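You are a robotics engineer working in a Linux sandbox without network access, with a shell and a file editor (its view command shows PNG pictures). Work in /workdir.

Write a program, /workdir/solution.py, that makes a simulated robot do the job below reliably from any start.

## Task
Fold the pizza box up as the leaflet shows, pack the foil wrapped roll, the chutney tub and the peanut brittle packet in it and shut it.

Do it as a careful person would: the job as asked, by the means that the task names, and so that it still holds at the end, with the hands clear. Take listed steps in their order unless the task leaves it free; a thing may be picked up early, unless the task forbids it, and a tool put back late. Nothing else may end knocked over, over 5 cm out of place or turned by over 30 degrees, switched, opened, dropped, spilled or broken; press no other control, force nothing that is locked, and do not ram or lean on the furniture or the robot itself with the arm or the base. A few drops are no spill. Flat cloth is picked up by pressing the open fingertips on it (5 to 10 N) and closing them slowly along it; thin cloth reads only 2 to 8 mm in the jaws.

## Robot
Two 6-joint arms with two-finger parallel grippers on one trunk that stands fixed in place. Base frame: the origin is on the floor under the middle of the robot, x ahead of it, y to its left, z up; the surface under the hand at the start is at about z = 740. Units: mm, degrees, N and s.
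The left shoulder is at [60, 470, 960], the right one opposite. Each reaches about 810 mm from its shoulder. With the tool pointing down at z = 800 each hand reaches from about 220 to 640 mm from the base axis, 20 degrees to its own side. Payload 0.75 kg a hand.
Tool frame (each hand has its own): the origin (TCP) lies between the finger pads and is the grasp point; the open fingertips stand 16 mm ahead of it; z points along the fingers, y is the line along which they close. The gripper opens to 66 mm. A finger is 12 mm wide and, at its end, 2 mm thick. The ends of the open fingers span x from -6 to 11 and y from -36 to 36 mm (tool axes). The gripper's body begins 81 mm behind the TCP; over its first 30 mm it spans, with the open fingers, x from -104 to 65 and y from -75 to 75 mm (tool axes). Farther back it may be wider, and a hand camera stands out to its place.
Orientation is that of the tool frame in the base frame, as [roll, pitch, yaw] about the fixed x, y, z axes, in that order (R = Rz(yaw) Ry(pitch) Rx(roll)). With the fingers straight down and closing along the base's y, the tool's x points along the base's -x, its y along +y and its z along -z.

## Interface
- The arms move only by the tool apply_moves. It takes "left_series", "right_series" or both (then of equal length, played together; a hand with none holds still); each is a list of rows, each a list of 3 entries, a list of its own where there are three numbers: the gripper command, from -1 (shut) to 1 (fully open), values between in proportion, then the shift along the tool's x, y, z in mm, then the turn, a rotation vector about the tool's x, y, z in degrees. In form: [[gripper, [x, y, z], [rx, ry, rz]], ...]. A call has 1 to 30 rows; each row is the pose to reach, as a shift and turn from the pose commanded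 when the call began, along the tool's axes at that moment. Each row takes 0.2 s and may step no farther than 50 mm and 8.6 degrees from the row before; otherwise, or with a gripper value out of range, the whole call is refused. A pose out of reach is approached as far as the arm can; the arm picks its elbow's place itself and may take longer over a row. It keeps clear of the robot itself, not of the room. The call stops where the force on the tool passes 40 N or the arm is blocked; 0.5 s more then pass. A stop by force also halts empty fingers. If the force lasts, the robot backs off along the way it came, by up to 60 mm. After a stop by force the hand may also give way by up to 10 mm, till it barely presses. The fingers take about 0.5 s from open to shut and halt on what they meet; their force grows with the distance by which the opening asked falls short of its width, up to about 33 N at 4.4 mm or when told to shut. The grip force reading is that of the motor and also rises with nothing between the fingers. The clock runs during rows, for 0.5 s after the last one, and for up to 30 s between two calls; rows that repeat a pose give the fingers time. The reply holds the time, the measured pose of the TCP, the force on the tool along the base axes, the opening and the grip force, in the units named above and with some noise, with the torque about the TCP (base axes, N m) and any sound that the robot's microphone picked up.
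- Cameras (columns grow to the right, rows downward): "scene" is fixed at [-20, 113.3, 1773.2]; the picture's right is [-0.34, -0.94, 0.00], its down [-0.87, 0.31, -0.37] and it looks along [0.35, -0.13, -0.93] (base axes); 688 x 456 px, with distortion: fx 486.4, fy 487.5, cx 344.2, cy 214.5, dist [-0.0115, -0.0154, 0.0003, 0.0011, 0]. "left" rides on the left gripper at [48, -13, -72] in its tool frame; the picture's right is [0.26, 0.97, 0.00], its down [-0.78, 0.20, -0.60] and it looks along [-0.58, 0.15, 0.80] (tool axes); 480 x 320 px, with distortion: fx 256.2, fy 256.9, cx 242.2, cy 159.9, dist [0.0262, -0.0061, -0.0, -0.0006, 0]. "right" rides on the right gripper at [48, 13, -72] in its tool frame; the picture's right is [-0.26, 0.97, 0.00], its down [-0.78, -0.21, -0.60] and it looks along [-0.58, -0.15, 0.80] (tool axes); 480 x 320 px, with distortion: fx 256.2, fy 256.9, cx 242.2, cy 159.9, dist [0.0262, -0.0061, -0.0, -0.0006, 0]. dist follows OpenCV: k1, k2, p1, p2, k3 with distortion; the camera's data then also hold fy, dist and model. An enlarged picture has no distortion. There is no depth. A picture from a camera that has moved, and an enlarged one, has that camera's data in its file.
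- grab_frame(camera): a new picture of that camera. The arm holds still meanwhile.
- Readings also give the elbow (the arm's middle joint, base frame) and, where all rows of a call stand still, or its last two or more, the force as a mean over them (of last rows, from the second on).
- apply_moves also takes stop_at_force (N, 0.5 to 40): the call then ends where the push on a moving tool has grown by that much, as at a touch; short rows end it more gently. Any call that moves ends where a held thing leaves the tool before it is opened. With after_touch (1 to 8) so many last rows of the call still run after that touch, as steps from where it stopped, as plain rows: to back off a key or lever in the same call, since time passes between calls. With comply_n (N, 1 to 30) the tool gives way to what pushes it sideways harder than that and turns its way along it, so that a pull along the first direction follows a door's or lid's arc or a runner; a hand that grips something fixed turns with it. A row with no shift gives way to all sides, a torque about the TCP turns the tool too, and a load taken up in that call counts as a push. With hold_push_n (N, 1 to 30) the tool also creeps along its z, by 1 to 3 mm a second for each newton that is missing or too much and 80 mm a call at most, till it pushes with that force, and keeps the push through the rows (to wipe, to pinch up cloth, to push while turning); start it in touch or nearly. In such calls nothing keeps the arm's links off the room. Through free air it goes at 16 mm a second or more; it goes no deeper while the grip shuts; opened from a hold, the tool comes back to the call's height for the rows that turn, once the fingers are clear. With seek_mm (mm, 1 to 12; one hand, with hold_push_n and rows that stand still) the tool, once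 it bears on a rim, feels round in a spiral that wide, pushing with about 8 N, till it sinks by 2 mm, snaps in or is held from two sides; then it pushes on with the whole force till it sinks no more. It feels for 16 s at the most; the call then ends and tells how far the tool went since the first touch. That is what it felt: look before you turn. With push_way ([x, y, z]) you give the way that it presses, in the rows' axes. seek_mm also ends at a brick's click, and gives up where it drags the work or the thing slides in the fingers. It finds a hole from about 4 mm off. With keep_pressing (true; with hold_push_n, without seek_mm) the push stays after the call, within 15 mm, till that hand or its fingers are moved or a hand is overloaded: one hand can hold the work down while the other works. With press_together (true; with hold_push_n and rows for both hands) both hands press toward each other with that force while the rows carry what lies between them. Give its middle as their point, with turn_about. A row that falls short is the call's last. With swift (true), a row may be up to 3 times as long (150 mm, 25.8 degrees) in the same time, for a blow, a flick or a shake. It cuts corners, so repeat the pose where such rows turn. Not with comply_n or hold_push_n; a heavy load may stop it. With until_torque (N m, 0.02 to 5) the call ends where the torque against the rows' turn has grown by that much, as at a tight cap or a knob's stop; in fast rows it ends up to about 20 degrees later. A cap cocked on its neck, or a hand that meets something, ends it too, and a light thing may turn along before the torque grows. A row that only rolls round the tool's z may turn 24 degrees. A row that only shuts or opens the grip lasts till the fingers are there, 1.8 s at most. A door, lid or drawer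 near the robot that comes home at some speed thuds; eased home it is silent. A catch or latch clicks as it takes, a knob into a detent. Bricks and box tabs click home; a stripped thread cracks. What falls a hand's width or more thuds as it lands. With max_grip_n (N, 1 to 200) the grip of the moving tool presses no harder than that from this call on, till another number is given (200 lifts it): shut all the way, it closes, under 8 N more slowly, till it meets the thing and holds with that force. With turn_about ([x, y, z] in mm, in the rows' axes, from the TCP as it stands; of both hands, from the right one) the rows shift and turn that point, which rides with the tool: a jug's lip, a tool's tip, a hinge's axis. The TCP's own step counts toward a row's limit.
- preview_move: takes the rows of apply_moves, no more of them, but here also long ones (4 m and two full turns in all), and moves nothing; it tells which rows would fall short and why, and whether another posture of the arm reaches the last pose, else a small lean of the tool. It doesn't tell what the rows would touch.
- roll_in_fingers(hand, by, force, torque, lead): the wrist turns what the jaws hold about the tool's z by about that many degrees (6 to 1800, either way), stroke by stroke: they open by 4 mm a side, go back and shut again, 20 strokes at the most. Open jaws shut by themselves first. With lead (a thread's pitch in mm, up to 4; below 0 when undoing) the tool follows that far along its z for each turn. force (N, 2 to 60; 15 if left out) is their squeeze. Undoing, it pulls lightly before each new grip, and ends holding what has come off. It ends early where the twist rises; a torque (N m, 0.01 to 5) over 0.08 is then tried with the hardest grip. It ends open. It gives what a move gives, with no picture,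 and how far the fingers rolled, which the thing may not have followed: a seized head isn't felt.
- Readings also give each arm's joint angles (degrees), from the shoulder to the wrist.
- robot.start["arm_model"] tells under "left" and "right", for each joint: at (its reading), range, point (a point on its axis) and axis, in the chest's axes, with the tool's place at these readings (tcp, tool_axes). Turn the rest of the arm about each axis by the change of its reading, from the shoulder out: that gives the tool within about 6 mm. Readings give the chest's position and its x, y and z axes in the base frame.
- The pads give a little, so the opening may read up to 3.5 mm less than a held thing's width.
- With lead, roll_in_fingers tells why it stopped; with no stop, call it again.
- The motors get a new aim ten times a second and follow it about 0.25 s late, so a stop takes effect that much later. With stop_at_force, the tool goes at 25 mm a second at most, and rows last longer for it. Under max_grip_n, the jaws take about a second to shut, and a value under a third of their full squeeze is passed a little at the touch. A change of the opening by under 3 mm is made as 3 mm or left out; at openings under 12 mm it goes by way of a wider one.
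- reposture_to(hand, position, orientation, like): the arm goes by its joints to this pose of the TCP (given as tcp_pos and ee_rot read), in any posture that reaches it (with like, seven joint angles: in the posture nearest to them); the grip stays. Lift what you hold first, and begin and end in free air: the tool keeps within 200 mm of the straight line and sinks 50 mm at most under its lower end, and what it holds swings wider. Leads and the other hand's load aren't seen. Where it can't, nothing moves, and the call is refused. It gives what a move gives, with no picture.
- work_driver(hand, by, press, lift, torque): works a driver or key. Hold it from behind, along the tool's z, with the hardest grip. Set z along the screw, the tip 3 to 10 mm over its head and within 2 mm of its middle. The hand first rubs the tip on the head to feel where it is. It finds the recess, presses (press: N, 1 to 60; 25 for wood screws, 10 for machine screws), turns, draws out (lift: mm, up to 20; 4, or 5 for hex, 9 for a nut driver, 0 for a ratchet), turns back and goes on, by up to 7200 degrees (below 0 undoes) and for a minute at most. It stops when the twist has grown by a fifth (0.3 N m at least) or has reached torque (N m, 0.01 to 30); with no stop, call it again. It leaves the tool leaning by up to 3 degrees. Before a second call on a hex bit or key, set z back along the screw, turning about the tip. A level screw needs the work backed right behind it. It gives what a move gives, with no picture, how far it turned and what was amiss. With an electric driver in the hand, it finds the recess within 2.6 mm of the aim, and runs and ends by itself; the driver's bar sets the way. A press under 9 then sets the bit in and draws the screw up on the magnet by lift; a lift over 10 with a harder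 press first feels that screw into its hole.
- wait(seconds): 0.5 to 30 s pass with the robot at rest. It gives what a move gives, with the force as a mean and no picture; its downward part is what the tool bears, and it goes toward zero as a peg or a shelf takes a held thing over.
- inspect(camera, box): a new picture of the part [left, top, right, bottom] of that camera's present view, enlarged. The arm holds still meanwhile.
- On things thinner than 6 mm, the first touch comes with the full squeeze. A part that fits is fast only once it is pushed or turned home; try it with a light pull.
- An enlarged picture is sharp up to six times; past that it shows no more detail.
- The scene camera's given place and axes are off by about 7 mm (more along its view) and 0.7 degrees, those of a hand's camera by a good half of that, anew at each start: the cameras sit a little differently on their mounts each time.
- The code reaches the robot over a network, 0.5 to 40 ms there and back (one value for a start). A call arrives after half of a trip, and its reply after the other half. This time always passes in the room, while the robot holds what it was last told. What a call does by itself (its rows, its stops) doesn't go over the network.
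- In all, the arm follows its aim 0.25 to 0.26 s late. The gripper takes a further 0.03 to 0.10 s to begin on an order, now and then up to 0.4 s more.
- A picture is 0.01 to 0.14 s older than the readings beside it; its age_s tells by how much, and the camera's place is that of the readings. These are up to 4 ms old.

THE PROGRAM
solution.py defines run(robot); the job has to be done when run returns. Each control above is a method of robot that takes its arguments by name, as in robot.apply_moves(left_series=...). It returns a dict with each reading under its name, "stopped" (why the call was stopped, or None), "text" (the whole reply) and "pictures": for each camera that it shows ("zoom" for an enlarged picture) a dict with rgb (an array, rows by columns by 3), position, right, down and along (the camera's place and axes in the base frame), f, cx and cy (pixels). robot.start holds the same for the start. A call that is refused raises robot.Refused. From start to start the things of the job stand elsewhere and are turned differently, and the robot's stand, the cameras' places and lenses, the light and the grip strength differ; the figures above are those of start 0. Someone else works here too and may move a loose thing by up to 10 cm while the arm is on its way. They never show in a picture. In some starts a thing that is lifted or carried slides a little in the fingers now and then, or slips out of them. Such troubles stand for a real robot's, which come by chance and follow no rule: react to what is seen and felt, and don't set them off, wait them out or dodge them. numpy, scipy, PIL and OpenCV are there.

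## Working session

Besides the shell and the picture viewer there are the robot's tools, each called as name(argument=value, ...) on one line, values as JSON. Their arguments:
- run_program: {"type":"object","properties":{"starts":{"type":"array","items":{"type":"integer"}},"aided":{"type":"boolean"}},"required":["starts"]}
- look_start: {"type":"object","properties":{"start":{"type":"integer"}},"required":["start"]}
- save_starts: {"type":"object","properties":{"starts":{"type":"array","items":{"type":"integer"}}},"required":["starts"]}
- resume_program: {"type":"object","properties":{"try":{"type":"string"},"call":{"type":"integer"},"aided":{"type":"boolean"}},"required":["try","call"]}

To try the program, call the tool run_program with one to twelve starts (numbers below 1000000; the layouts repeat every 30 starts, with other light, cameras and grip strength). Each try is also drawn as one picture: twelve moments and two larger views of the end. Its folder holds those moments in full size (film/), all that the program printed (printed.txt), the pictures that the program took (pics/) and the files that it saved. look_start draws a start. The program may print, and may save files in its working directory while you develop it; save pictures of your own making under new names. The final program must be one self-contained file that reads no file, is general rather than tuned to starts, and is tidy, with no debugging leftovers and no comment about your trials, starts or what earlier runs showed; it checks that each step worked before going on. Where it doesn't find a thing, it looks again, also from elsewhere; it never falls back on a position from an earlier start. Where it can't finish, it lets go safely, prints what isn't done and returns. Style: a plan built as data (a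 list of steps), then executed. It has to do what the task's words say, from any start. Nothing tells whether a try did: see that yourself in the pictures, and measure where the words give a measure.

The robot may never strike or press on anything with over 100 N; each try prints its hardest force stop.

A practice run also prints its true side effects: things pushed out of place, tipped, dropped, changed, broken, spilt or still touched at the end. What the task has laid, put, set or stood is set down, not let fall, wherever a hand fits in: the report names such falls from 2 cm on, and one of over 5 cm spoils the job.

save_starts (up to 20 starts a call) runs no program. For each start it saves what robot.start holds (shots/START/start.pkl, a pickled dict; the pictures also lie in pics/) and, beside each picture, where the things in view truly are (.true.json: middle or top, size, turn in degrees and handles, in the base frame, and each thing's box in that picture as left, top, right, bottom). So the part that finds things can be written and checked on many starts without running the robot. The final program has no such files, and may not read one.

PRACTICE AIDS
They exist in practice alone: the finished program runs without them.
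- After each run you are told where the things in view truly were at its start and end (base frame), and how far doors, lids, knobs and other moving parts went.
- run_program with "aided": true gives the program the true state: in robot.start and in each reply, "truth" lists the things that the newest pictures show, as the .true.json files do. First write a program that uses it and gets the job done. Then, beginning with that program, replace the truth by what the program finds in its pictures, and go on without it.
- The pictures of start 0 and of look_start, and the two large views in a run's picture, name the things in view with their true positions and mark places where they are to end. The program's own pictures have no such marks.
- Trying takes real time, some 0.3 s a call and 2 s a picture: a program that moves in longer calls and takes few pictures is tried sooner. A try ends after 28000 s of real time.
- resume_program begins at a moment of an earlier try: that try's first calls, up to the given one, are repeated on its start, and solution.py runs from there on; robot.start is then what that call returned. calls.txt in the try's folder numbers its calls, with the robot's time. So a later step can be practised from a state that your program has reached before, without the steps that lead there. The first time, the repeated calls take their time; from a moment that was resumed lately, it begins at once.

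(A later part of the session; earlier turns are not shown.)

```bash
cd /workdir; diff <(cat bak/final128.py) solution.py | head -200
```

```text
1023,1024c1023,1024
<     "near wing": Fold(((15, -190), 40, 44), -252, leaning("right", 35), 158, 8, 89),
<     "far wing": Fold(((-15, -190), 40, 44), -252, leaning("right", 35), 158, 8, 89),
---
>     "near wing": Fold(((15, -190), 40, 44), -252, leaning("right", 35), 158, 8, 93),
>     "far wing": Fold(((-15, -190), 40, 44), -252, leaning("right", 35), 159, 10, 93),
1137,1138c1137,1139
<         """Fold a raised panel past upright with one finger and let the crease set."""
<         (_, station, R, end, force, _), length = FOLDS[name], EDGES[name].length
---
>         """Fold a raised panel past upright with one finger and let the crease set. One that has been folded
>         already, but has sprung back too far, is pressed harder."""
>         (_, station, R, end, force, rest), length = FOLDS[name], EDGES[name].length
1141a1143
>         force += 3 * (start > rest - 20)
1160c1162
<         free = min(80, FOLDS[name].rest)
---
>         free = min(80, rest)
1345c1347
<         ahead = [stage for stage in stages if stage[0] + stage[1] > back + lid + 10]
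---
>         ahead = [stage for stage in stages[:-1] if stage[0] + stage[1] > back + lid + 10] + [stages[-1]]
1403a1406
> LID_AGAIN = (62, 52, -160), (76, 55, -160), (90, 58, -160), (90, 68, -162)      # a bent lid is soft: push by its hinge
1892c1895,1896
<         ajar = dict(back=53, lid=57, flap=self.angle("flap")), {name: self.angle(name) for name in ("back", "lid")}
---
>         ajar = [dict(back=back, lid=lid, flap=self.angle("flap"))
>                 for back, lid in ((53, 57), (48, 34), (self.angle("back"), self.angle("lid")))]
1894c1898
<         self.push_lid("right", LID_UP + LID_DOWN)
---
>         self.push_lid("right", LID_UP + LID_DOWN if self.angle("lid") < 40 else LID_AGAIN)
```

```bash
cd /workdir && cp solution.py bak/final137.py && cp -r src bak/src137 && md5sum solution.py
```

```text
24dd2e509d76fde008aca3bce3954255  solution.py
```

run_program(starts=[198,199,200,201,202,203,204,205,206,207,208,209], aided=false)

```text
start 198: the program ran to its end; ended at 1776 s after 829 calls; force stops 0; side effects: none; picture: runs/137_start198/film.png
truly, at the start (base frame, mm): pizza box middle [249.0, -238.0, 741.0], turned 170.0 degrees; foil wrapped roll middle [535.0, 38.0, 752.0], turned 145.0 degrees; pizza box inside top [249.0, -240.0, 743.0], turned 170.0 degrees; chutney tub middle [449.0, -65.0, 752.0], turned -12.0 degrees; peanut brittle packet middle [262.0, 76.0, 749.0], turned -91.0 degrees; pizza box left back ear middle [335.0, -367.0, 741.0], turned to 0.0 degrees (shut 90.0, open 0.0); leaflet middle [661.0, -312.0, 873.0], turned -72.0 degrees; pizza box left side middle [355.0, -257.0, 741.0], turned to -0.0 degrees (shut 90.0, open 0.0); pizza box inner wall middle [279.0, -71.0, 741.0], turned to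 -0.0 degrees (shut 90.0, open 0.0); pizza box wall top middle [274.0, -99.0, 741.0], turned to -0.0 degrees (shut 90.0, open 0.0); pizza box left lid wing middle [305.0, -474.0, 741.0], turned to 0.0 degrees (shut 90.0, open 0.0); pizza box front wall middle [269.0, -128.0, 741.0], turned to -0.0 degrees (shut 90.0, open 0.0); pizza box left front ear middle [374.0, -146.0, 741.0], turned to -0.0 degrees (shut 90.0, open 0.0); pizza box back wall middle [229.0, -349.0, 741.0], turned to -0.0 degrees (shut 90.0, open 0.0); pizza box lid middle [211.0, -454.0, 741.0], turned to 0.0 degrees (shut 90.0, open 0.0); pizza box lid flap middle [193.0, -555.0, 741.0], turned to 0.0 degrees (shut 90.0, open 0.0)
truly, at the end (base frame, mm): pizza box middle [370.0, 52.0, 741.0], turned -179.0 degrees; pizza box wall top middle [369.0, 135.0, 792.0], turned to 92.3 degrees (shut 90.0, open 0.0); pizza box right front ear middle [316.0, 135.0, 767.0], turned to 89.6 degrees (shut 90.0, open 0.0); pizza box front wall middle [369.0, 139.0, 767.0], turned to 89.5 degrees (shut 90.0, open 0.0)
truly, parts that move: pizza box left back ear turns from 90 (shut) to 0 (open) degrees: 0 at the start, -16.3 to 142.8 on the way, 89.5 at the end; pizza box left side turns from 90 (shut) to 0 (open) degrees: -0 at the start, -0 to 142.2 on the way, 89.5 at the end; pizza box inner wall turns from 90 (shut) to 0 (open) degrees: -0 at the start, -0 to 140.7 on the way, 88.2 at the end; pizza box wall top turns from 90 (shut) to 0 (open) degrees: -0 at the start, -0.4 to 92.3 on the way, 92.3 at the end; pizza box left lid wing turns from 90 (shut) to 0 (open) degrees: 0 at the start, 0 to 156.9 on the way, 92.1 at the end; pizza box front wall turns from 90 (shut) to 0 (open) degrees: -0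 at the start, -0.2 to 90.6 on the way, 89.5 at the end; pizza box left front ear turns from 90 (shut) to 0 (open) degrees: -0 at the start, -16.3 to 143.2 on the way, 89.6 at the end; pizza box back wall turns from 90 (shut) to 0 (open) degrees: -0 at the start, -1.4 to 90.5 on the way, 88 at the end
The box is folded, packed and shut.

start 199: the program ran to its end; ended at 1987 s after 898 calls; force stops 1, the hardest at 40 N; side effects: none; picture: runs/137_start199/film.png
truly, at the start (base frame, mm): pizza box middle [368.0, -287.0, 741.0], turned 170.0 degrees; foil wrapped roll middle [445.0, 5.0, 752.0], turned -2.0 degrees; pizza box inside top [368.0, -289.0, 743.0], turned 170.0 degrees; chutney tub middle [433.0, 195.0, 752.0], turned 159.0 degrees; peanut brittle packet middle [304.0, 11.0, 749.0], turned -35.0 degrees; pizza box left back ear middle [454.0, -416.0, 741.0], turned to 0.0 degrees (shut 90.0, open 0.0); pizza box back wall middle [348.0, -397.0, 741.0], turned to -0.0 degrees (shut 90.0, open 0.0); pizza box inner wall middle [398.0, -120.0, 741.0], turned to -0.0 degrees (shut 90.0, open 0.0); pizza box left side middle [473.0, -306.0, 741.0], turned to -0.0 degrees (shut 90.0, open 0.0); pizza box wall top middle [393.0, -148.0, 741.0], turned to -0.0 degrees (shut 90.0, open 0.0); pizza box right front ear middle [282.0, -157.0, 741.0], turned to -0.0 degrees (shut 90.0, open 0.0); pizza box left lid wing middle [424.0, -523.0, 741.0], turned to 0.0 degrees (shut 90.0, open 0.0); pizza box front wall middle [388.0, -176.0, 741.0], turned to -0.0 degrees (shut 90.0, open 0.0); pizza box lid middle [329.0, -503.0, 741.0], turned to 0.0 degrees (shut 90.0, open 0.0); pizza box right back ear middle [243.0, -378.0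, 741.0], turned to 0.0 degrees (shut 90.0, open 0.0); pizza box right side middle [262.0, -268.0, 741.0], turned to -0.0 degrees (shut 90.0, open 0.0)
truly, at the end (base frame, mm): pizza box middle [365.0, 48.0, 741.0], turned 180.0 degrees; pizza box wall top middle [365.0, 131.0, 792.0], turned to 91.8 degrees (shut 90.0, open 0.0); pizza box right front ear middle [313.0, 131.0, 767.0], turned to 89.6 degrees (shut 90.0, open 0.0); pizza box front wall middle [365.0, 134.0, 767.0], turned to 89.5 degrees (shut 90.0, open 0.0)
truly, parts that move: pizza box left back ear turns from 90 (shut) to 0 (open) degrees: 0 at the start, -13.9 to 145.3 on the way, 89.4 at the end; pizza box back wall turns from 90 (shut) to 0 (open) degrees: -0 at the start, -1.1 to 90.5 on the way, 87.7 at the end; pizza box inner wall turns from 90 (shut) to 0 (open) degrees: -0 at the start, -0 to 138 on the way, 88.7 at the end; pizza box left side turns from 90 (shut) to 0 (open) degrees: -0 at the start, -0 to 141.3 on the way, 89.5 at the end; pizza box wall top turns from 90 (shut) to 0 (open) degrees: -0 at the start, -0.5 to 94 on the way, 91.8 at the end; pizza box right front ear turns from 90 (shut) to 0 (open) degrees: -0 at the start, -10.6 to 143.6 on the way, 89.6 at the end; pizza box left lid wing turns from 90 (shut) to 0 (open) degrees: 0 at the start, 0 to 157.9 on the way, 92.7 at the end; pizza box front wall turns from 90 (shut) to 0 (open) degrees: -0 at the start, -0.2 to 90.6 on the way, 89.5 at the end
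The box is folded, packed and shut.

start 200: the program ran to its end; ended at 1769 s after 813 calls; force stops 0; side effects: none; picture: runs/137_start200/film.png
truly, at the start (base frame, mm): pizza box middle [410.0, -189.0, 741.0], turned 170.0 degrees; foil wrapped roll middle [364.0, 114.0, 752.0], turned -62.0 degrees; pizza box inside top [410.0, -191.0, 743.0], turned 170.0 degrees; chutney tub middle [270.0, 116.0, 752.0], turned -24.0 degrees; peanut brittle packet middle [470.0, 146.0, 749.0], turned 8.0 degrees; pizza box right side middle [305.0, -171.0, 741.0], turned to -0.0 degrees (shut 90.0, open 0.0); pizza box right front ear middle [324.0, -60.0, 741.0], turned to -0.0 degrees (shut 90.0, open 0.0); pizza box inner wall middle [440.0, -22.0, 741.0], turned to -0.0 degrees (shut 90.0, open 0.0); pizza box front wall middle [430.0, -78.0, 741.0], turned to -0.0 degrees (shut 90.0, open 0.0); pizza box right back ear middle [286.0, -281.0, 741.0], turned to 0.0 degrees (shut 90.0, open 0.0); pizza box wall top middle [435.0, -50.0, 741.0], turned to -0.0 degrees (shut 90.0, open 0.0); pizza box back wall middle [391.0, -300.0, 741.0], turned to -0.0 degrees (shut 90.0, open 0.0); pizza box left side middle [516.0, -208.0, 741.0], turned to -0.0 degrees (shut 90.0, open 0.0); pizza box left front ear middle [535.0, -97.0, 741.0], turned to -0.0 degrees (shut 90.0, open 0.0); pizza box left back ear middle [496.0, -318.0, 741.0], turned to 0.0 degrees (shut 90.0, open 0.0); pizza box right lid wing middle [277.0, -392.0, 741.0], turned to 0.0 degrees (shut 90.0, open 0.0)
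truly, at the end (base frame, mm): pizza box middle [372.0, 42.0, 741.0], turned 180.0 degrees; pizza box wall top middle [373.0, 126.0, 792.0], turned to 93.1 degrees (shut 90.0, open 0.0); pizza box right front ear middle [321.0, 126.0, 767.0], turned to 89.6 degrees (shut 90.0, open 0.0); pizza box front wall middle [373.0, 129.0, 767.0], turned to 89.5 degrees (shut 90.0, open 0.0)
truly, parts that move: pizza box right side turns from 90 (shut) to 0 (open) degrees: -0 at the start, -0 to 138.8 on the way, 89.6 at the end; pizza box right front ear turns from 90 (shut) to 0 (open) degrees: -0 at the start, -8.6 to 143.8 on the way, 89.6 at the end; pizza box inner wall turns from 90 (shut) to 0 (open) degrees: -0 at the start, -0 to 142 on the way, 87.4 at the end; pizza box front wall turns from 90 (shut) to 0 (open) degrees: -0 at the start, -0.2 to 90.6 on the way, 89.5 at the end; pizza box right back ear turns from 90 (shut) to 0 (open) degrees: 0 at the start, -8.6 to 146.1 on the way, 89.8 at the end; pizza box wall top turns from 90 (shut) to 0 (open) degrees: -0 at the start, -0.6 to 93.3 on the way, 93.1 at the end; pizza box back wall turns from 90 (shut) to 0 (open) degrees: -0 at the start, -1.4 to 90.5 on the way, 87.6 at the end; pizza box left side turns from 90 (shut) to 0 (open) degrees: -0 at the start, -0 to 142 on the way, 89.6 at the end
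The box is folded, packed and shut.

start 201: the program ran to its end; ended at 1857 s after 860 calls; force stops 0; side effects: none; picture: runs/137_start201/film.png
truly, at the start (base frame, mm): pizza box middle [455.0, -211.0, 741.0], turned 150.0 degrees; foil wrapped roll middle [615.0, 104.0, 752.0], turned -63.0 degrees; pizza box inside top [454.0, -213.0, 743.0], turned 150.0 degrees; chutney tub middle [504.0, 83.0, 752.0], turned 119.0 degrees; peanut brittle packet middle [387.0, 126.0, 749.0], turned -120.0 degrees; pizza box right front ear middle [419.0, -60.0, 741.0], turned to -0.0 degrees (shut 90.0, open 0.0); pizza box right side middle [362.0, -157.0, 741.0], turned to -0.0 degrees (shut 90.0, open 0.0); pizza box right back ear middle [306.0, -254.0, 741.0], turned to 0.0 degrees (shut 90.0, open 0.0); pizza box back wall middle [398.0, -308.0, 741.0], turned to -0.0 degrees (shut 90.0, open 0.0); pizza box right lid wing middle [259.0, -355.0, 741.0], turned to 0.0 degrees (shut 90.0, open 0.0); pizza box lid middle [344.0, -401.0, 741.0], turned to 0.0 degrees (shut 90.0, open 0.0); pizza box inner wall middle [540.0, -65.0, 741.0], turned to -0.0 degrees (shut 90.0, open 0.0); pizza box front wall middle [511.0, -114.0, 741.0], turned to -0.0 degrees (shut 90.0, open 0.0); pizza box wall top middle [526.0, -89.0, 741.0], turned to -0.0 degrees (shut 90.0, open 0.0); pizza box left side middle [547.0, -265.0, 741.0], turned to -0.0 degrees (shut 90.0, open 0.0); pizza box left back ear middle [491.0, -362.0, 741.0], turned to 0.0 degrees (shut 90.0, open 0.0)
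truly, at the end (base frame, mm): pizza box middle [375.0, 48.0, 741.0], turned -180.0 degrees; pizza box wall top middle [375.0, 132.0, 792.0], turned to 91.1 degrees (shut 90.0, open 0.0); pizza box right front ear middle [322.0, 132.0, 767.0], turned to 89.6 degrees (shut 90.0, open 0.0); pizza box front wall middle [375.0, 135.0, 767.0], turned to 89.5 degrees (shut 90.0, open 0.0)
truly, parts that move: pizza box right front ear turns from 90 (shut) to 0 (open) degrees: -0 at the start, -11 to 142.7 on the way, 89.6 at the end; pizza box right side turns from 90 (shut) to 0 (open) degrees: -0 at the start, -0 to 139.9 on the way, 89.4 at the end; pizza box right back ear turns from 90 (shut) to 0 (open) degrees: 0 at the start, -11 to 147.2 on the way, 89.5 at the end; pizza box back wall turns from 90 (shut) to 0 (open) degrees: -0 at the start, -1.1 to 90.5 on the way, 88.3 at the end; pizza box right lid wing turns from 90 (shut) to 0 (open) degrees: 0 at the start, 0 to 160.9 on the way, 90.2 at the end; pizza box lid turns from 90 (shut) to 0 (open) degrees: 0 at the start, -0.2 to 92.5 on the way, 92.5 at the end; pizza box inner wall turns from 90 (shut) to 0 (open) degrees: -0 at the start, -0 to 139.8 on the way, 89.4 at the end; pizza box front wall turns from 90 (shut) to 0 (open) degrees: -0 at the start, -0.2 to 90.6 on the way, 89.5 at the end
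The box is folded, packed and shut.

start 202: the program ran to its end; ended at 1904 s after 855 calls; force stops 0; side effects: none; picture: runs/137_start202/film.png
truly, at the start (base frame, mm): pizza box middle [350.0, -183.0, 741.0], turned -170.0 degrees; foil wrapped roll middle [442.0, 111.0, 752.0], turned 55.0 degrees; pizza box inside top [350.0, -185.0, 743.0], turned -170.0 degrees; chutney tub middle [325.0, 107.0, 752.0], turned 16.0 degrees; peanut brittle packet middle [276.0, 205.0, 749.0], turned -27.0 degrees; pizza box left side middle [455.0, -165.0, 741.0], turned to -0.0 degrees (shut 90.0, open 0.0); pizza box back wall middle [369.0, -294.0, 741.0], turned to -0.0 degrees (shut 90.0, open 0.0); pizza box front wall middle [331.0, -72.0, 741.0], turned to -0.0 degrees (shut 90.0, open 0.0); pizza box right side middle [244.0, -201.0, 741.0], turned to -0.0 degrees (shut 90.0, open 0.0); pizza box left back ear middle [474.0, -275.0, 741.0], turned to 0.0 degrees (shut 90.0, open 0.0); pizza box inner wall middle [321.0, -16.0, 741.0], turned to -0.0 degrees (shut 90.0, open 0.0); pizza box left front ear middle [436.0, -54.0, 741.0], turned to -0.0 degrees (shut 90.0, open 0.0); pizza box wall top middle [326.0, -44.0, 741.0], turned to -0.0 degrees (shut 90.0, open 0.0); pizza box right back ear middle [263.0, -311.0, 741.0], turned to 0.0 degrees (shut 90.0, open 0.0); leaflet middle [641.0, -224.0, 873.0], turned -79.0 degrees; pizza box right front ear middle [225.0, -90.0, 741.0], turned to -0.0 degrees (shut 90.0, open 0.0)
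truly, at the end (base frame, mm): pizza box middle [371.0, 43.0, 741.0], turned 180.0 degrees; pizza box wall top middle [372.0, 126.0, 792.0], turned to 93.0 degrees (shut 90.0, open 0.0); pizza box right front ear middle [319.0, 126.0, 767.0], turned to 89.6 degrees (shut 90.0, open 0.0); pizza box front wall middle [372.0, 130.0, 767.0], turned to 89.5 degrees (shut 90.0, open 0.0)
truly, parts that move: pizza box left side turns from 90 (shut) to 0 (open) degrees: -0 at the start, -0 to 142.3 on the way, 89.6 at the end; pizza box back wall turns from 90 (shut) to 0 (open) degrees: -0 at the start, -1.2 to 90.5 on the way, 87.5 at the end; pizza box front wall turns from 90 (shut) to 0 (open) degrees: -0 at the start, -0.2 to 90.6 on the way, 89.5 at the end; pizza box right side turns from 90 (shut) to 0 (open) degrees: -0 at the start, -0 to 143.3 on the way, 89.6 at the end; pizza box left back ear turns from 90 (shut) to 0 (open) degrees: 0 at the start, -16.7 to 144.9 on the way, 89.7 at the end; pizza box inner wall turns from 90 (shut) to 0 (open) degrees: -0 at the start, -0 to 140.5 on the way, 87.5 at the end; pizza box left front ear turns from 90 (shut) to 0 (open) degrees: -0 at the start, -16.7 to 144.8 on the way, 89.6 at the end; pizza box wall top turns from 90 (shut) to 0 (open) degrees: -0 at the start, -0.5 to 93.8 on the way, 93 at the end
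The box is folded, packed and shut.

start 203: the program ran to its end; ended at 1753 s after 820 calls; force stops 0; side effects: none; picture: runs/137_start203/film.png
truly, at the start (base frame, mm): pizza box middle [290.0, -130.0, 741.0], turned -175.0 degrees; foil wrapped roll middle [568.0, 60.0, 752.0], turned -70.0 degrees; pizza box inside top [290.0, -131.0, 743.0], turned -175.0 degrees; chutney tub middle [457.0, 94.0, 752.0], turned -70.0 degrees; peanut brittle packet middle [312.0, 273.0, 749.0], turned -179.0 degrees; pizza box inner wall middle [275.0, 39.0, 741.0], turned to -0.0 degrees (shut 90.0, open 0.0); pizza box front wall middle [280.0, -18.0, 741.0], turned to -0.0 degrees (shut 90.0, open 0.0); pizza box wall top middle [277.0, 11.0, 741.0], turned to -0.0 degrees (shut 90.0, open 0.0); pizza box left front ear middle [387.0, -8.0, 741.0], turned to -0.0 degrees (shut 90.0, open 0.0); pizza box right side middle [183.0, -139.0, 741.0], turned to -0.0 degrees (shut 90.0, open 0.0); pizza box left side middle [397.0, -120.0, 741.0], turned to -0.0 degrees (shut 90.0, open 0.0); pizza box back wall middle [300.0, -242.0, 741.0], turned to -0.0 degrees (shut 90.0, open 0.0); pizza box right back ear middle [194.0, -251.0, 741.0], turned to 0.0 degrees (shut 90.0, open 0.0); pizza box left back ear middle [407.0, -231.0, 741.0], turned to 0.0 degrees (shut 90.0, open 0.0); pizza box lid middle [310.0, -348.0, 741.0], turned to 0.0 degrees (shut 90.0, open 0.0); pizza box right lid wing middle [214.0, -360.0, 741.0], turned to 0.0 degrees (shut 90.0, open 0.0)
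truly, at the end (base frame, mm): pizza box middle [373.0, 44.0, 741.0], turned 180.0 degrees; pizza box wall top middle [373.0, 127.0, 792.0], turned to 92.5 degrees (shut 90.0, open 0.0); pizza box right front ear middle [321.0, 128.0, 767.0], turned to 89.6 degrees (shut 90.0, open 0.0)
truly, parts that move: pizza box inner wall turns from 90 (shut) to 0 (open) degrees: -0 at the start, -0 to 142.8 on the way, 88 at the end; pizza box front wall turns from 90 (shut) to 0 (open) degrees: -0 at the start, -0.2 to 90.7 on the way, 89.5 at the end; pizza box wall top turns from 90 (shut) to 0 (open) degrees: -0 at the start, -0.5 to 92.5 on the way, 92.5 at the end; pizza box left front ear turns from 90 (shut) to 0 (open) degrees: -0 at the start, -11.8 to 143.8 on the way, 89.6 at the end; pizza box right side turns from 90 (shut) to 0 (open) degrees: -0 at the start, -0 to 142.8 on the way, 89.5 at the end; pizza box left side turns from 90 (shut) to 0 (open) degrees: -0 at the start, -0 to 140.3 on the way, 89.5 at the end; pizza box back wall turns from 90 (shut) to 0 (open) degrees: -0 at the start, -1.1 to 90.5 on the way, 88.6 at the end; pizza box right back ear turns from 90 (shut) to 0 (open) degrees: 0 at the start, -18.3 to 146.7 on the way, 89.5 at the end
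The box is folded, packed and shut.

start 204: the program ran to its end; ended at 1733 s after 775 calls; force stops 0; side effects: none; picture: runs/137_start204/film.png
truly, at the start (base frame, mm): pizza box middle [281.0, -78.0, 741.0], turned 151.0 degrees; foil wrapped roll middle [471.0, 251.0, 752.0], turned -129.0 degrees; pizza box inside top [280.0, -80.0, 743.0], turned 151.0 degrees; chutney tub middle [356.0, 195.0, 752.0], turned 119.0 degrees; peanut brittle packet middle [355.0, 297.0, 749.0], turned -48.0 degrees; pizza box left side middle [375.0, -130.0, 741.0], turned to -0.0 degrees (shut 90.0, open 0.0); pizza box front wall middle [334.0, 20.0, 741.0], turned to -0.0 degrees (shut 90.0, open 0.0); pizza box left front ear middle [428.0, -31.0, 741.0], turned to -0.0 degrees (shut 90.0, open 0.0); pizza box wall top middle [348.0, 45.0, 741.0], turned to -0.0 degrees (shut 90.0, open 0.0); pizza box inner wall middle [362.0, 70.0, 741.0], turned to -0.0 degrees (shut 90.0, open 0.0); pizza box right side middle [187.0, -27.0, 741.0], turned to -0.0 degrees (shut 90.0, open 0.0); pizza box right front ear middle [241.0, 72.0, 741.0], turned to -0.0 degrees (shut 90.0, open 0.0); pizza box back wall middle [227.0, -177.0, 741.0], turned to -0.0 degrees (shut 90.0, open 0.0); pizza box left back ear middle [321.0, -228.0, 741.0], turned to 0.0 degrees (shut 90.0, open 0.0); pizza box lid middle [175.0, -271.0, 741.0], turned to -0.0 degrees (shut 90.0, open 0.0); pizza box left lid wing middle [259.0, -320.0, 741.0], turned to 0.0 degrees (shut 90.0, open 0.0)
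truly, at the end (base frame, mm): pizza box middle [371.0, 49.0, 741.0], turned -180.0 degrees; peanut brittle packet middle [335.0, 76.0, 752.0], turned -94.0 degrees; pizza box wall top middle [371.0, 132.0, 792.0], turned to 92.7 degrees (shut 90.0, open 0.0); pizza box right front ear middle [318.0, 132.0, 767.0], turned to 89.6 degrees (shut 90.0, open 0.0); pizza box front wall middle [371.0, 136.0, 767.0], turned to 89.5 degrees (shut 90.0, open 0.0)
truly, parts that move: pizza box left side turns from 90 (shut) to 0 (open) degrees: -0 at the start, -0 to 140.4 on the way, 89.6 at the end; pizza box front wall turns from 90 (shut) to 0 (open) degrees: -0 at the start, -0.2 to 90.6 on the way, 89.5 at the end; pizza box left front ear turns from 90 (shut) to 0 (open) degrees: -0 at the start, -12 to 144.2 on the way, 89.6 at the end; pizza box wall top turns from 90 (shut) to 0 (open) degrees: -0 at the start, -0.5 to 93 on the way, 92.7 at the end; pizza box inner wall turns from 90 (shut) to 0 (open) degrees: -0 at the start, -0 to 140.3 on the way, 87.8 at the end; pizza box right side turns from 90 (shut) to 0 (open) degrees: -0 at the start, -0 to 140.8 on the way, 89.6 at the end; pizza box right front ear turns from 90 (shut) to 0 (open) degrees: -0 at the start, -13 to 145.7 on the way, 89.6 at the end; pizza box back wall turns from 90 (shut) to 0 (open) degrees: -0 at the start, -1 to 90.5 on the way, 87.8 at the end
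The box is folded, packed and shut.

start 205: the program ran to its end; ended at 1812 s after 836 calls; force stops 0; side effects: none; picture: runs/137_start205/film.png
truly, at the start (base frame, mm): pizza box middle [417.0, -176.0, 741.0], turned 159.0 degrees; foil wrapped roll middle [504.0, 83.0, 752.0], turned 129.0 degrees; pizza box inside top [417.0, -177.0, 743.0], turned 159.0 degrees; chutney tub middle [408.0, 104.0, 752.0], turned -179.0 degrees; peanut brittle packet middle [313.0, 142.0, 749.0], turned 40.0 degrees; pizza box right side middle [317.0, -138.0, 741.0], turned to -0.0 degrees (shut 90.0, open 0.0); pizza box front wall middle [457.0, -71.0, 741.0], turned to -0.0 degrees (shut 90.0, open 0.0); pizza box right front ear middle [357.0, -33.0, 741.0], turned to -0.0 degrees (shut 90.0, open 0.0); pizza box wall top middle [467.0, -44.0, 741.0], turned to -0.0 degrees (shut 90.0, open 0.0); pizza box back wall middle [378.0, -281.0, 741.0], turned to -0.0 degrees (shut 90.0, open 0.0); pizza box left side middle [517.0, -213.0, 741.0], turned to -0.0 degrees (shut 90.0, open 0.0); pizza box right back ear middle [278.0, -243.0, 741.0], turned to 0.0 degrees (shut 90.0, open 0.0); pizza box inner wall middle [477.0, -17.0, 741.0], turned to -0.0 degrees (shut 90.0, open 0.0); pizza box left front ear middle [557.0, -108.0, 741.0], turned to -0.0 degrees (shut 90.0, open 0.0); pizza box left back ear middle [478.0, -318.0, 741.0], turned to 0.0 degrees (shut 90.0, open 0.0); pizza box lid middle [340.0, -381.0, 741.0], turned to 0.0 degrees (shut 90.0, open 0.0)
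truly, at the end (base frame, mm): pizza box middle [371.0, 42.0, 741.0], turned -180.0 degrees; pizza box wall top middle [371.0, 126.0, 792.0], turned to 93.6 degrees (shut 90.0, open 0.0); pizza box right front ear middle [318.0, 125.0, 767.0], turned to 89.6 degrees (shut 90.0, open 0.0); pizza box front wall middle [371.0, 129.0, 767.0], turned to 89.5 degrees (shut 90.0, open 0.0)
truly, parts that move: pizza box right side turns from 90 (shut) to 0 (open) degrees: -0 at the start, -0 to 140.6 on the way, 89.7 at the end; pizza box front wall turns from 90 (shut) to 0 (open) degrees: -0 at the start, -0.2 to 90.6 on the way, 89.5 at the end; pizza box right front ear turns from 90 (shut) to 0 (open) degrees: -0 at the start, -12.4 to 144.2 on the way, 89.6 at the end; pizza box wall top turns from 90 (shut) to 0 (open) degrees: -0 at the start, -0.5 to 93.6 on the way, 93.6 at the end; pizza box back wall turns from 90 (shut) to 0 (open) degrees: -0 at the start, -1.3 to 90.5 on the way, 87.6 at the end; pizza box left side turns from 90 (shut) to 0 (open) degrees: -0 at the start, -0 to 140.8 on the way, 89.7 at the end; pizza box right back ear turns from 90 (shut) to 0 (open) degrees: 0 at the start, -12.3 to 145.7 on the way, 89.8 at the end; pizza box inner wall turns from 90 (shut) to 0 (open) degrees: -0 at the start, -0 to 140.7 on the way, 86.8 at the end
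The box is folded, packed and shut.

start 206: the program ran to its end; ended at 1870 s after 842 calls; force stops 0; side effects: none; picture: runs/137_start206/film.png
truly, at the start (base frame, mm): pizza box middle [329.0, -214.0, 741.0], turned -160.0 degrees; foil wrapped roll middle [396.0, 201.0, 752.0], turned -18.0 degrees; pizza box inside top [329.0, -215.0, 743.0], turned -160.0 degrees; chutney tub middle [408.0, 110.0, 752.0], turned 10.0 degrees; peanut brittle packet middle [278.0, 49.0, 749.0], turned -115.0 degrees; pizza box front wall middle [290.0, -109.0, 741.0], turned to -0.0 degrees (shut 90.0, open 0.0); pizza box wall top middle [280.0, -81.0, 741.0], turned to -0.0 degrees (shut 90.0, open 0.0); pizza box right side middle [228.0, -251.0, 741.0], turned to -0.0 degrees (shut 90.0, open 0.0); pizza box inner wall middle [270.0, -55.0, 741.0], turned to -0.0 degrees (shut 90.0, open 0.0); pizza box right front ear middle [189.0, -146.0, 741.0], turned to -0.0 degrees (shut 90.0, open 0.0); pizza box left side middle [429.0, -177.0, 741.0], turned to -0.0 degrees (shut 90.0, open 0.0); pizza box left front ear middle [390.0, -71.0, 741.0], turned to -0.0 degrees (shut 90.0, open 0.0); pizza box back wall middle [368.0, -319.0, 741.0], turned to -0.0 degrees (shut 90.0, open 0.0); pizza box right back ear middle [267.0, -356.0, 741.0], turned to 0.0 degrees (shut 90.0, open 0.0); pizza box left back ear middle [468.0, -281.0, 741.0], turned to 0.0 degrees (shut 90.0, open 0.0); pizza box lid middle [405.0, -419.0, 741.0], turned to 0.0 degrees (shut 90.0, open 0.0)
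truly, at the end (base frame, mm): pizza box middle [368.0, 46.0, 741.0], turned -180.0 degrees; pizza box wall top middle [368.0, 130.0, 792.0], turned to 91.3 degrees (shut 90.0, open 0.0); pizza box front wall middle [368.0, 133.0, 767.0], turned to 89.5 degrees (shut 90.0, open 0.0)
truly, parts that move: pizza box front wall turns from 90 (shut) to 0 (open) degrees: -0 at the start, -0.2 to 90.7 on the way, 89.5 at the end; pizza box wall top turns from 90 (shut) to 0 (open) degrees: -0 at the start, -0.5 to 91.4 on the way, 91.3 at the end; pizza box right side turns from 90 (shut) to 0 (open) degrees: -0 at the start, -0 to 141 on the way, 89.4 at the end; pizza box inner wall turns from 90 (shut) to 0 (open) degrees: -0 at the start, -0 to 140.2 on the way, 89.2 at the end; pizza box right front ear turns from 90 (shut) to 0 (open) degrees: -0 at the start, -13.3 to 145 on the way, 89.6 at the end; pizza box left side turns from 90 (shut) to 0 (open) degrees: -0 at the start, -0 to 140.6 on the way, 89.4 at the end; pizza box left front ear turns from 90 (shut) to 0 (open) degrees: -0 at the start, -12.4 to 144.1 on the way, 89.6 at the end; pizza box back wall turns from 90 (shut) to 0 (open) degrees: -0 at the start, -1.1 to 90.5 on the way, 87.6 at the end
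The box is folded, packed and shut.

start 207: the program ran to its end; ended at 1798 s after 819 calls; force stops 0; side effects: none; picture: runs/137_start207/film.png
truly, at the start (base frame, mm): pizza box middle [355.0, -112.0, 741.0], turned 155.0 degrees; foil wrapped roll middle [389.0, 128.0, 752.0], turned 9.0 degrees; pizza box inside top [354.0, -113.0, 743.0], turned 155.0 degrees; chutney tub middle [283.0, 153.0, 752.0], turned -80.0 degrees; peanut brittle packet middle [356.0, 308.0, 749.0], turned -29.0 degrees; pizza box right side middle [257.0, -67.0, 741.0], turned to -0.0 degrees (shut 90.0, open 0.0); pizza box front wall middle [402.0, -10.0, 741.0], turned to -0.0 degrees (shut 90.0, open 0.0); pizza box wall top middle [414.0, 17.0, 741.0], turned to -0.0 degrees (shut 90.0, open 0.0); pizza box right front ear middle [304.0, 35.0, 741.0], turned to -0.0 degrees (shut 90.0, open 0.0); pizza box back wall middle [308.0, -214.0, 741.0], turned to -0.0 degrees (shut 90.0, open 0.0); pizza box left side middle [452.0, -156.0, 741.0], turned to -0.0 degrees (shut 90.0, open 0.0); pizza box right back ear middle [211.0, -169.0, 741.0], turned to 0.0 degrees (shut 90.0, open 0.0); pizza box inner wall middle [425.0, 43.0, 741.0], turned to -0.0 degrees (shut 90.0, open 0.0); pizza box left front ear middle [499.0, -54.0, 741.0], turned to -0.0 degrees (shut 90.0, open 0.0); pizza box left back ear middle [406.0, -258.0, 741.0], turned to 0.0 degrees (shut 90.0, open 0.0); pizza box lid middle [264.0, -311.0, 741.0], turned to 0.0 degrees (shut 90.0, open 0.0)
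truly, at the end (base frame, mm): pizza box middle [370.0, 57.0, 741.0], turned 180.0 degrees; pizza box wall top middle [370.0, 140.0, 792.0], turned to 92.8 degrees (shut 90.0, open 0.0); pizza box right front ear middle [318.0, 140.0, 767.0], turned to 89.6 degrees (shut 90.0, open 0.0); pizza box front wall middle [370.0, 143.0, 767.0], turned to 89.5 degrees (shut 90.0, open 0.0); pizza box inner wall middle [370.0, 137.0, 767.0], turned to 87.6 degrees (shut 90.0, open 0.0); pizza box lid flap middle [370.0, 132.0, 771.0], turned to 85.8 degrees (shut 90.0, open 0.0)
truly, parts that move: pizza box right side turns from 90 (shut) to 0 (open) degrees: -0 at the start, -0 to 142.2 on the way, 89.6 at the end; pizza box front wall turns from 90 (shut) to 0 (open) degrees: -0 at the start, -0.2 to 90.7 on the way, 89.5 at the end; pizza box wall top turns from 90 (shut) to 0 (open) degrees: -0 at the start, -0.5 to 92.8 on the way, 92.8 at the end; pizza box right front ear turns from 90 (shut) to 0 (open) degrees: -0 at the start, -16.5 to 144.7 on the way, 89.6 at the end; pizza box back wall turns from 90 (shut) to 0 (open) degrees: -0 at the start, -1.3 to 90.5 on the way, 87.5 at the end; pizza box left side turns from 90 (shut) to 0 (open) degrees: -0 at the start, -0 to 139 on the way, 89.6 at the end; pizza box right back ear turns from 90 (shut) to 0 (open) degrees: 0 at the start, -16.4 to 145.3 on the way, 89.6 at the end; pizza box inner wall turns from 90 (shut) to 0 (open) degrees: -0 at the start, -0 to 142.5 on the way, 87.6 at the end
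The box is folded, packed and shut.

start 208: the program ran to its end; ended at 1801 s after 848 calls; force stops 0; side effects: none; picture: runs/137_start208/film.png
truly, at the start (base frame, mm): pizza box middle [367.0, -97.0, 741.0], turned -177.0 degrees; foil wrapped roll middle [512.0, 101.0, 752.0], turned -179.0 degrees; pizza box inside top [367.0, -98.0, 743.0], turned -177.0 degrees; chutney tub middle [312.0, 159.0, 752.0], turned 116.0 degrees; peanut brittle packet middle [435.0, 197.0, 749.0], turned -161.0 degrees; pizza box front wall middle [361.0, 15.0, 741.0], turned to -0.0 degrees (shut 90.0, open 0.0); pizza box right side middle [260.0, -103.0, 741.0], turned to -0.0 degrees (shut 90.0, open 0.0); pizza box wall top middle [359.0, 44.0, 741.0], turned to -0.0 degrees (shut 90.0, open 0.0); pizza box right front ear middle [254.0, 9.0, 741.0], turned to -0.0 degrees (shut 90.0, open 0.0); pizza box left side middle [474.0, -91.0, 741.0], turned to -0.0 degrees (shut 90.0, open 0.0); pizza box inner wall middle [357.0, 73.0, 741.0], turned to -0.0 degrees (shut 90.0, open 0.0); pizza box back wall middle [374.0, -209.0, 741.0], turned to -0.0 degrees (shut 90.0, open 0.0); pizza box left front ear middle [467.0, 22.0, 741.0], turned to -0.0 degrees (shut 90.0, open 0.0); pizza box right back ear middle [267.0, -214.0, 741.0], turned to 0.0 degrees (shut 90.0, open 0.0); pizza box left back ear middle [480.0, -202.0, 741.0], turned to 0.0 degrees (shut 90.0, open 0.0); pizza box lid middle [380.0, -316.0, 741.0], turned to 0.0 degrees (shut 90.0, open 0.0)
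truly, at the end (base frame, mm): pizza box middle [377.0, 46.0, 741.0], turned 180.0 degrees; pizza box wall top middle [377.0, 129.0, 792.0], turned to 94.1 degrees (shut 90.0, open 0.0); pizza box right front ear middle [325.0, 130.0, 767.0], turned to 89.6 degrees (shut 90.0, open 0.0); pizza box front wall middle [377.0, 133.0, 767.0], turned to 89.5 degrees (shut 90.0, open 0.0)
truly, parts that move: pizza box front wall turns from 90 (shut) to 0 (open) degrees: -0 at the start, -0.2 to 90.6 on the way, 89.5 at the end; pizza box right side turns from 90 (shut) to 0 (open) degrees: -0 at the start, -0 to 138.7 on the way, 89.7 at the end; pizza box wall top turns from 90 (shut) to 0 (open) degrees: -0 at the start, -0.6 to 94.1 on the way, 94.1 at the end; pizza box right front ear turns from 90 (shut) to 0 (open) degrees: -0 at the start, -8.5 to 141.9 on the way, 89.6 at the end; pizza box left side turns from 90 (shut) to 0 (open) degrees: -0 at the start, -0 to 141.7 on the way, 89.7 at the end; pizza box inner wall turns from 90 (shut) to 0 (open) degrees: -0 at the start, -0 to 138.2 on the way, 86.4 at the end; pizza box back wall turns from 90 (shut) to 0 (open) degrees: -0 at the start, -1.1 to 90.5 on the way, 87.9 at the end; pizza box left front ear turns from 90 (shut) to 0 (open) degrees: -0 at the start, -14.7 to 144.3 on the way, 89.6 at the end
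The box is folded, packed and shut.

start 209: the program ran to its end; ended at 1751 s after 791 calls; force stops 0; side effects: none; picture: runs/137_start209/film.png
truly, at the start (base frame, mm): pizza box middle [294.0, -30.0, 741.0], turned -149.0 degrees; foil wrapped roll middle [474.0, 162.0, 752.0], turned -54.0 degrees; pizza box inside top [295.0, -31.0, 743.0], turned -149.0 degrees; chutney tub middle [312.0, 227.0, 752.0], turned 164.0 degrees; peanut brittle packet middle [353.0, 382.0, 749.0], turned -144.0 degrees; pizza box left side middle [386.0, 25.0, 741.0], turned to -0.0 degrees (shut 90.0, open 0.0); pizza box back wall middle [351.0, -127.0, 741.0], turned to -0.0 degrees (shut 90.0, open 0.0); pizza box left back ear middle [443.0, -72.0, 741.0], turned to 0.0 degrees (shut 90.0, open 0.0); pizza box front wall middle [237.0, 67.0, 741.0], turned to -0.0 degrees (shut 90.0, open 0.0); pizza box right side middle [201.0, -84.0, 741.0], turned to -0.0 degrees (shut 90.0, open 0.0); pizza box left front ear middle [329.0, 121.0, 741.0], turned to -0.0 degrees (shut 90.0, open 0.0); pizza box right back ear middle [259.0, -181.0, 741.0], turned to 0.0 degrees (shut 90.0, open 0.0); pizza box wall top middle [222.0, 92.0, 741.0], turned to -0.0 degrees (shut 90.0, open 0.0); pizza box lid middle [405.0, -219.0, 741.0], turned to 0.0 degrees (shut 90.0, open 0.0); pizza box left lid wing middle [490.0, -172.0, 741.0], turned to 0.0 degrees (shut 90.0, open 0.0); pizza box inner wall middle [207.0, 116.0, 741.0], turned to -0.0 degrees (shut 90.0, open 0.0)
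truly, at the end (base frame, mm): pizza box middle [363.0, 45.0, 741.0], turned 179.0 degrees; pizza box wall top middle [365.0, 128.0, 792.0], turned to 90.9 degrees (shut 90.0, open 0.0); pizza box right front ear middle [312.0, 129.0, 767.0], turned to 89.6 degrees (shut 90.0, open 0.0); pizza box front wall middle [365.0, 132.0, 767.0], turned to 89.5 degrees (shut 90.0, open 0.0)
truly, parts that move: pizza box left side turns from 90 (shut) to 0 (open) degrees: -0 at the start, -0 to 141.4 on the way, 89.4 at the end; pizza box back wall turns from 90 (shut) to 0 (open) degrees: -0 at the start, -1.2 to 90.5 on the way, 87.5 at the end; pizza box left back ear turns from 90 (shut) to 0 (open) degrees: 0 at the start, -14.1 to 146.3 on the way, 89.4 at the end; pizza box front wall turns from 90 (shut) to 0 (open) degrees: -0 at the start, -0.2 to 90.6 on the way, 89.5 at the end; pizza box right side turns from 90 (shut) to 0 (open) degrees: -0 at the start, -0 to 141.6 on the way, 89.4 at the end; pizza box left front ear turns from 90 (shut) to 0 (open) degrees: -0 at the start, -14.1 to 143.8 on the way, 89.6 at the end; pizza box right back ear turns from 90 (shut) to 0 (open) degrees: 0 at the start, -14.5 to 145.3 on the way, 89.4 at the end; pizza box wall top turns from 90 (shut) to 0 (open) degrees: -0 at the start, -0.5 to 94 on the way, 90.9 at the end
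The box is folded, packed and shut.
```

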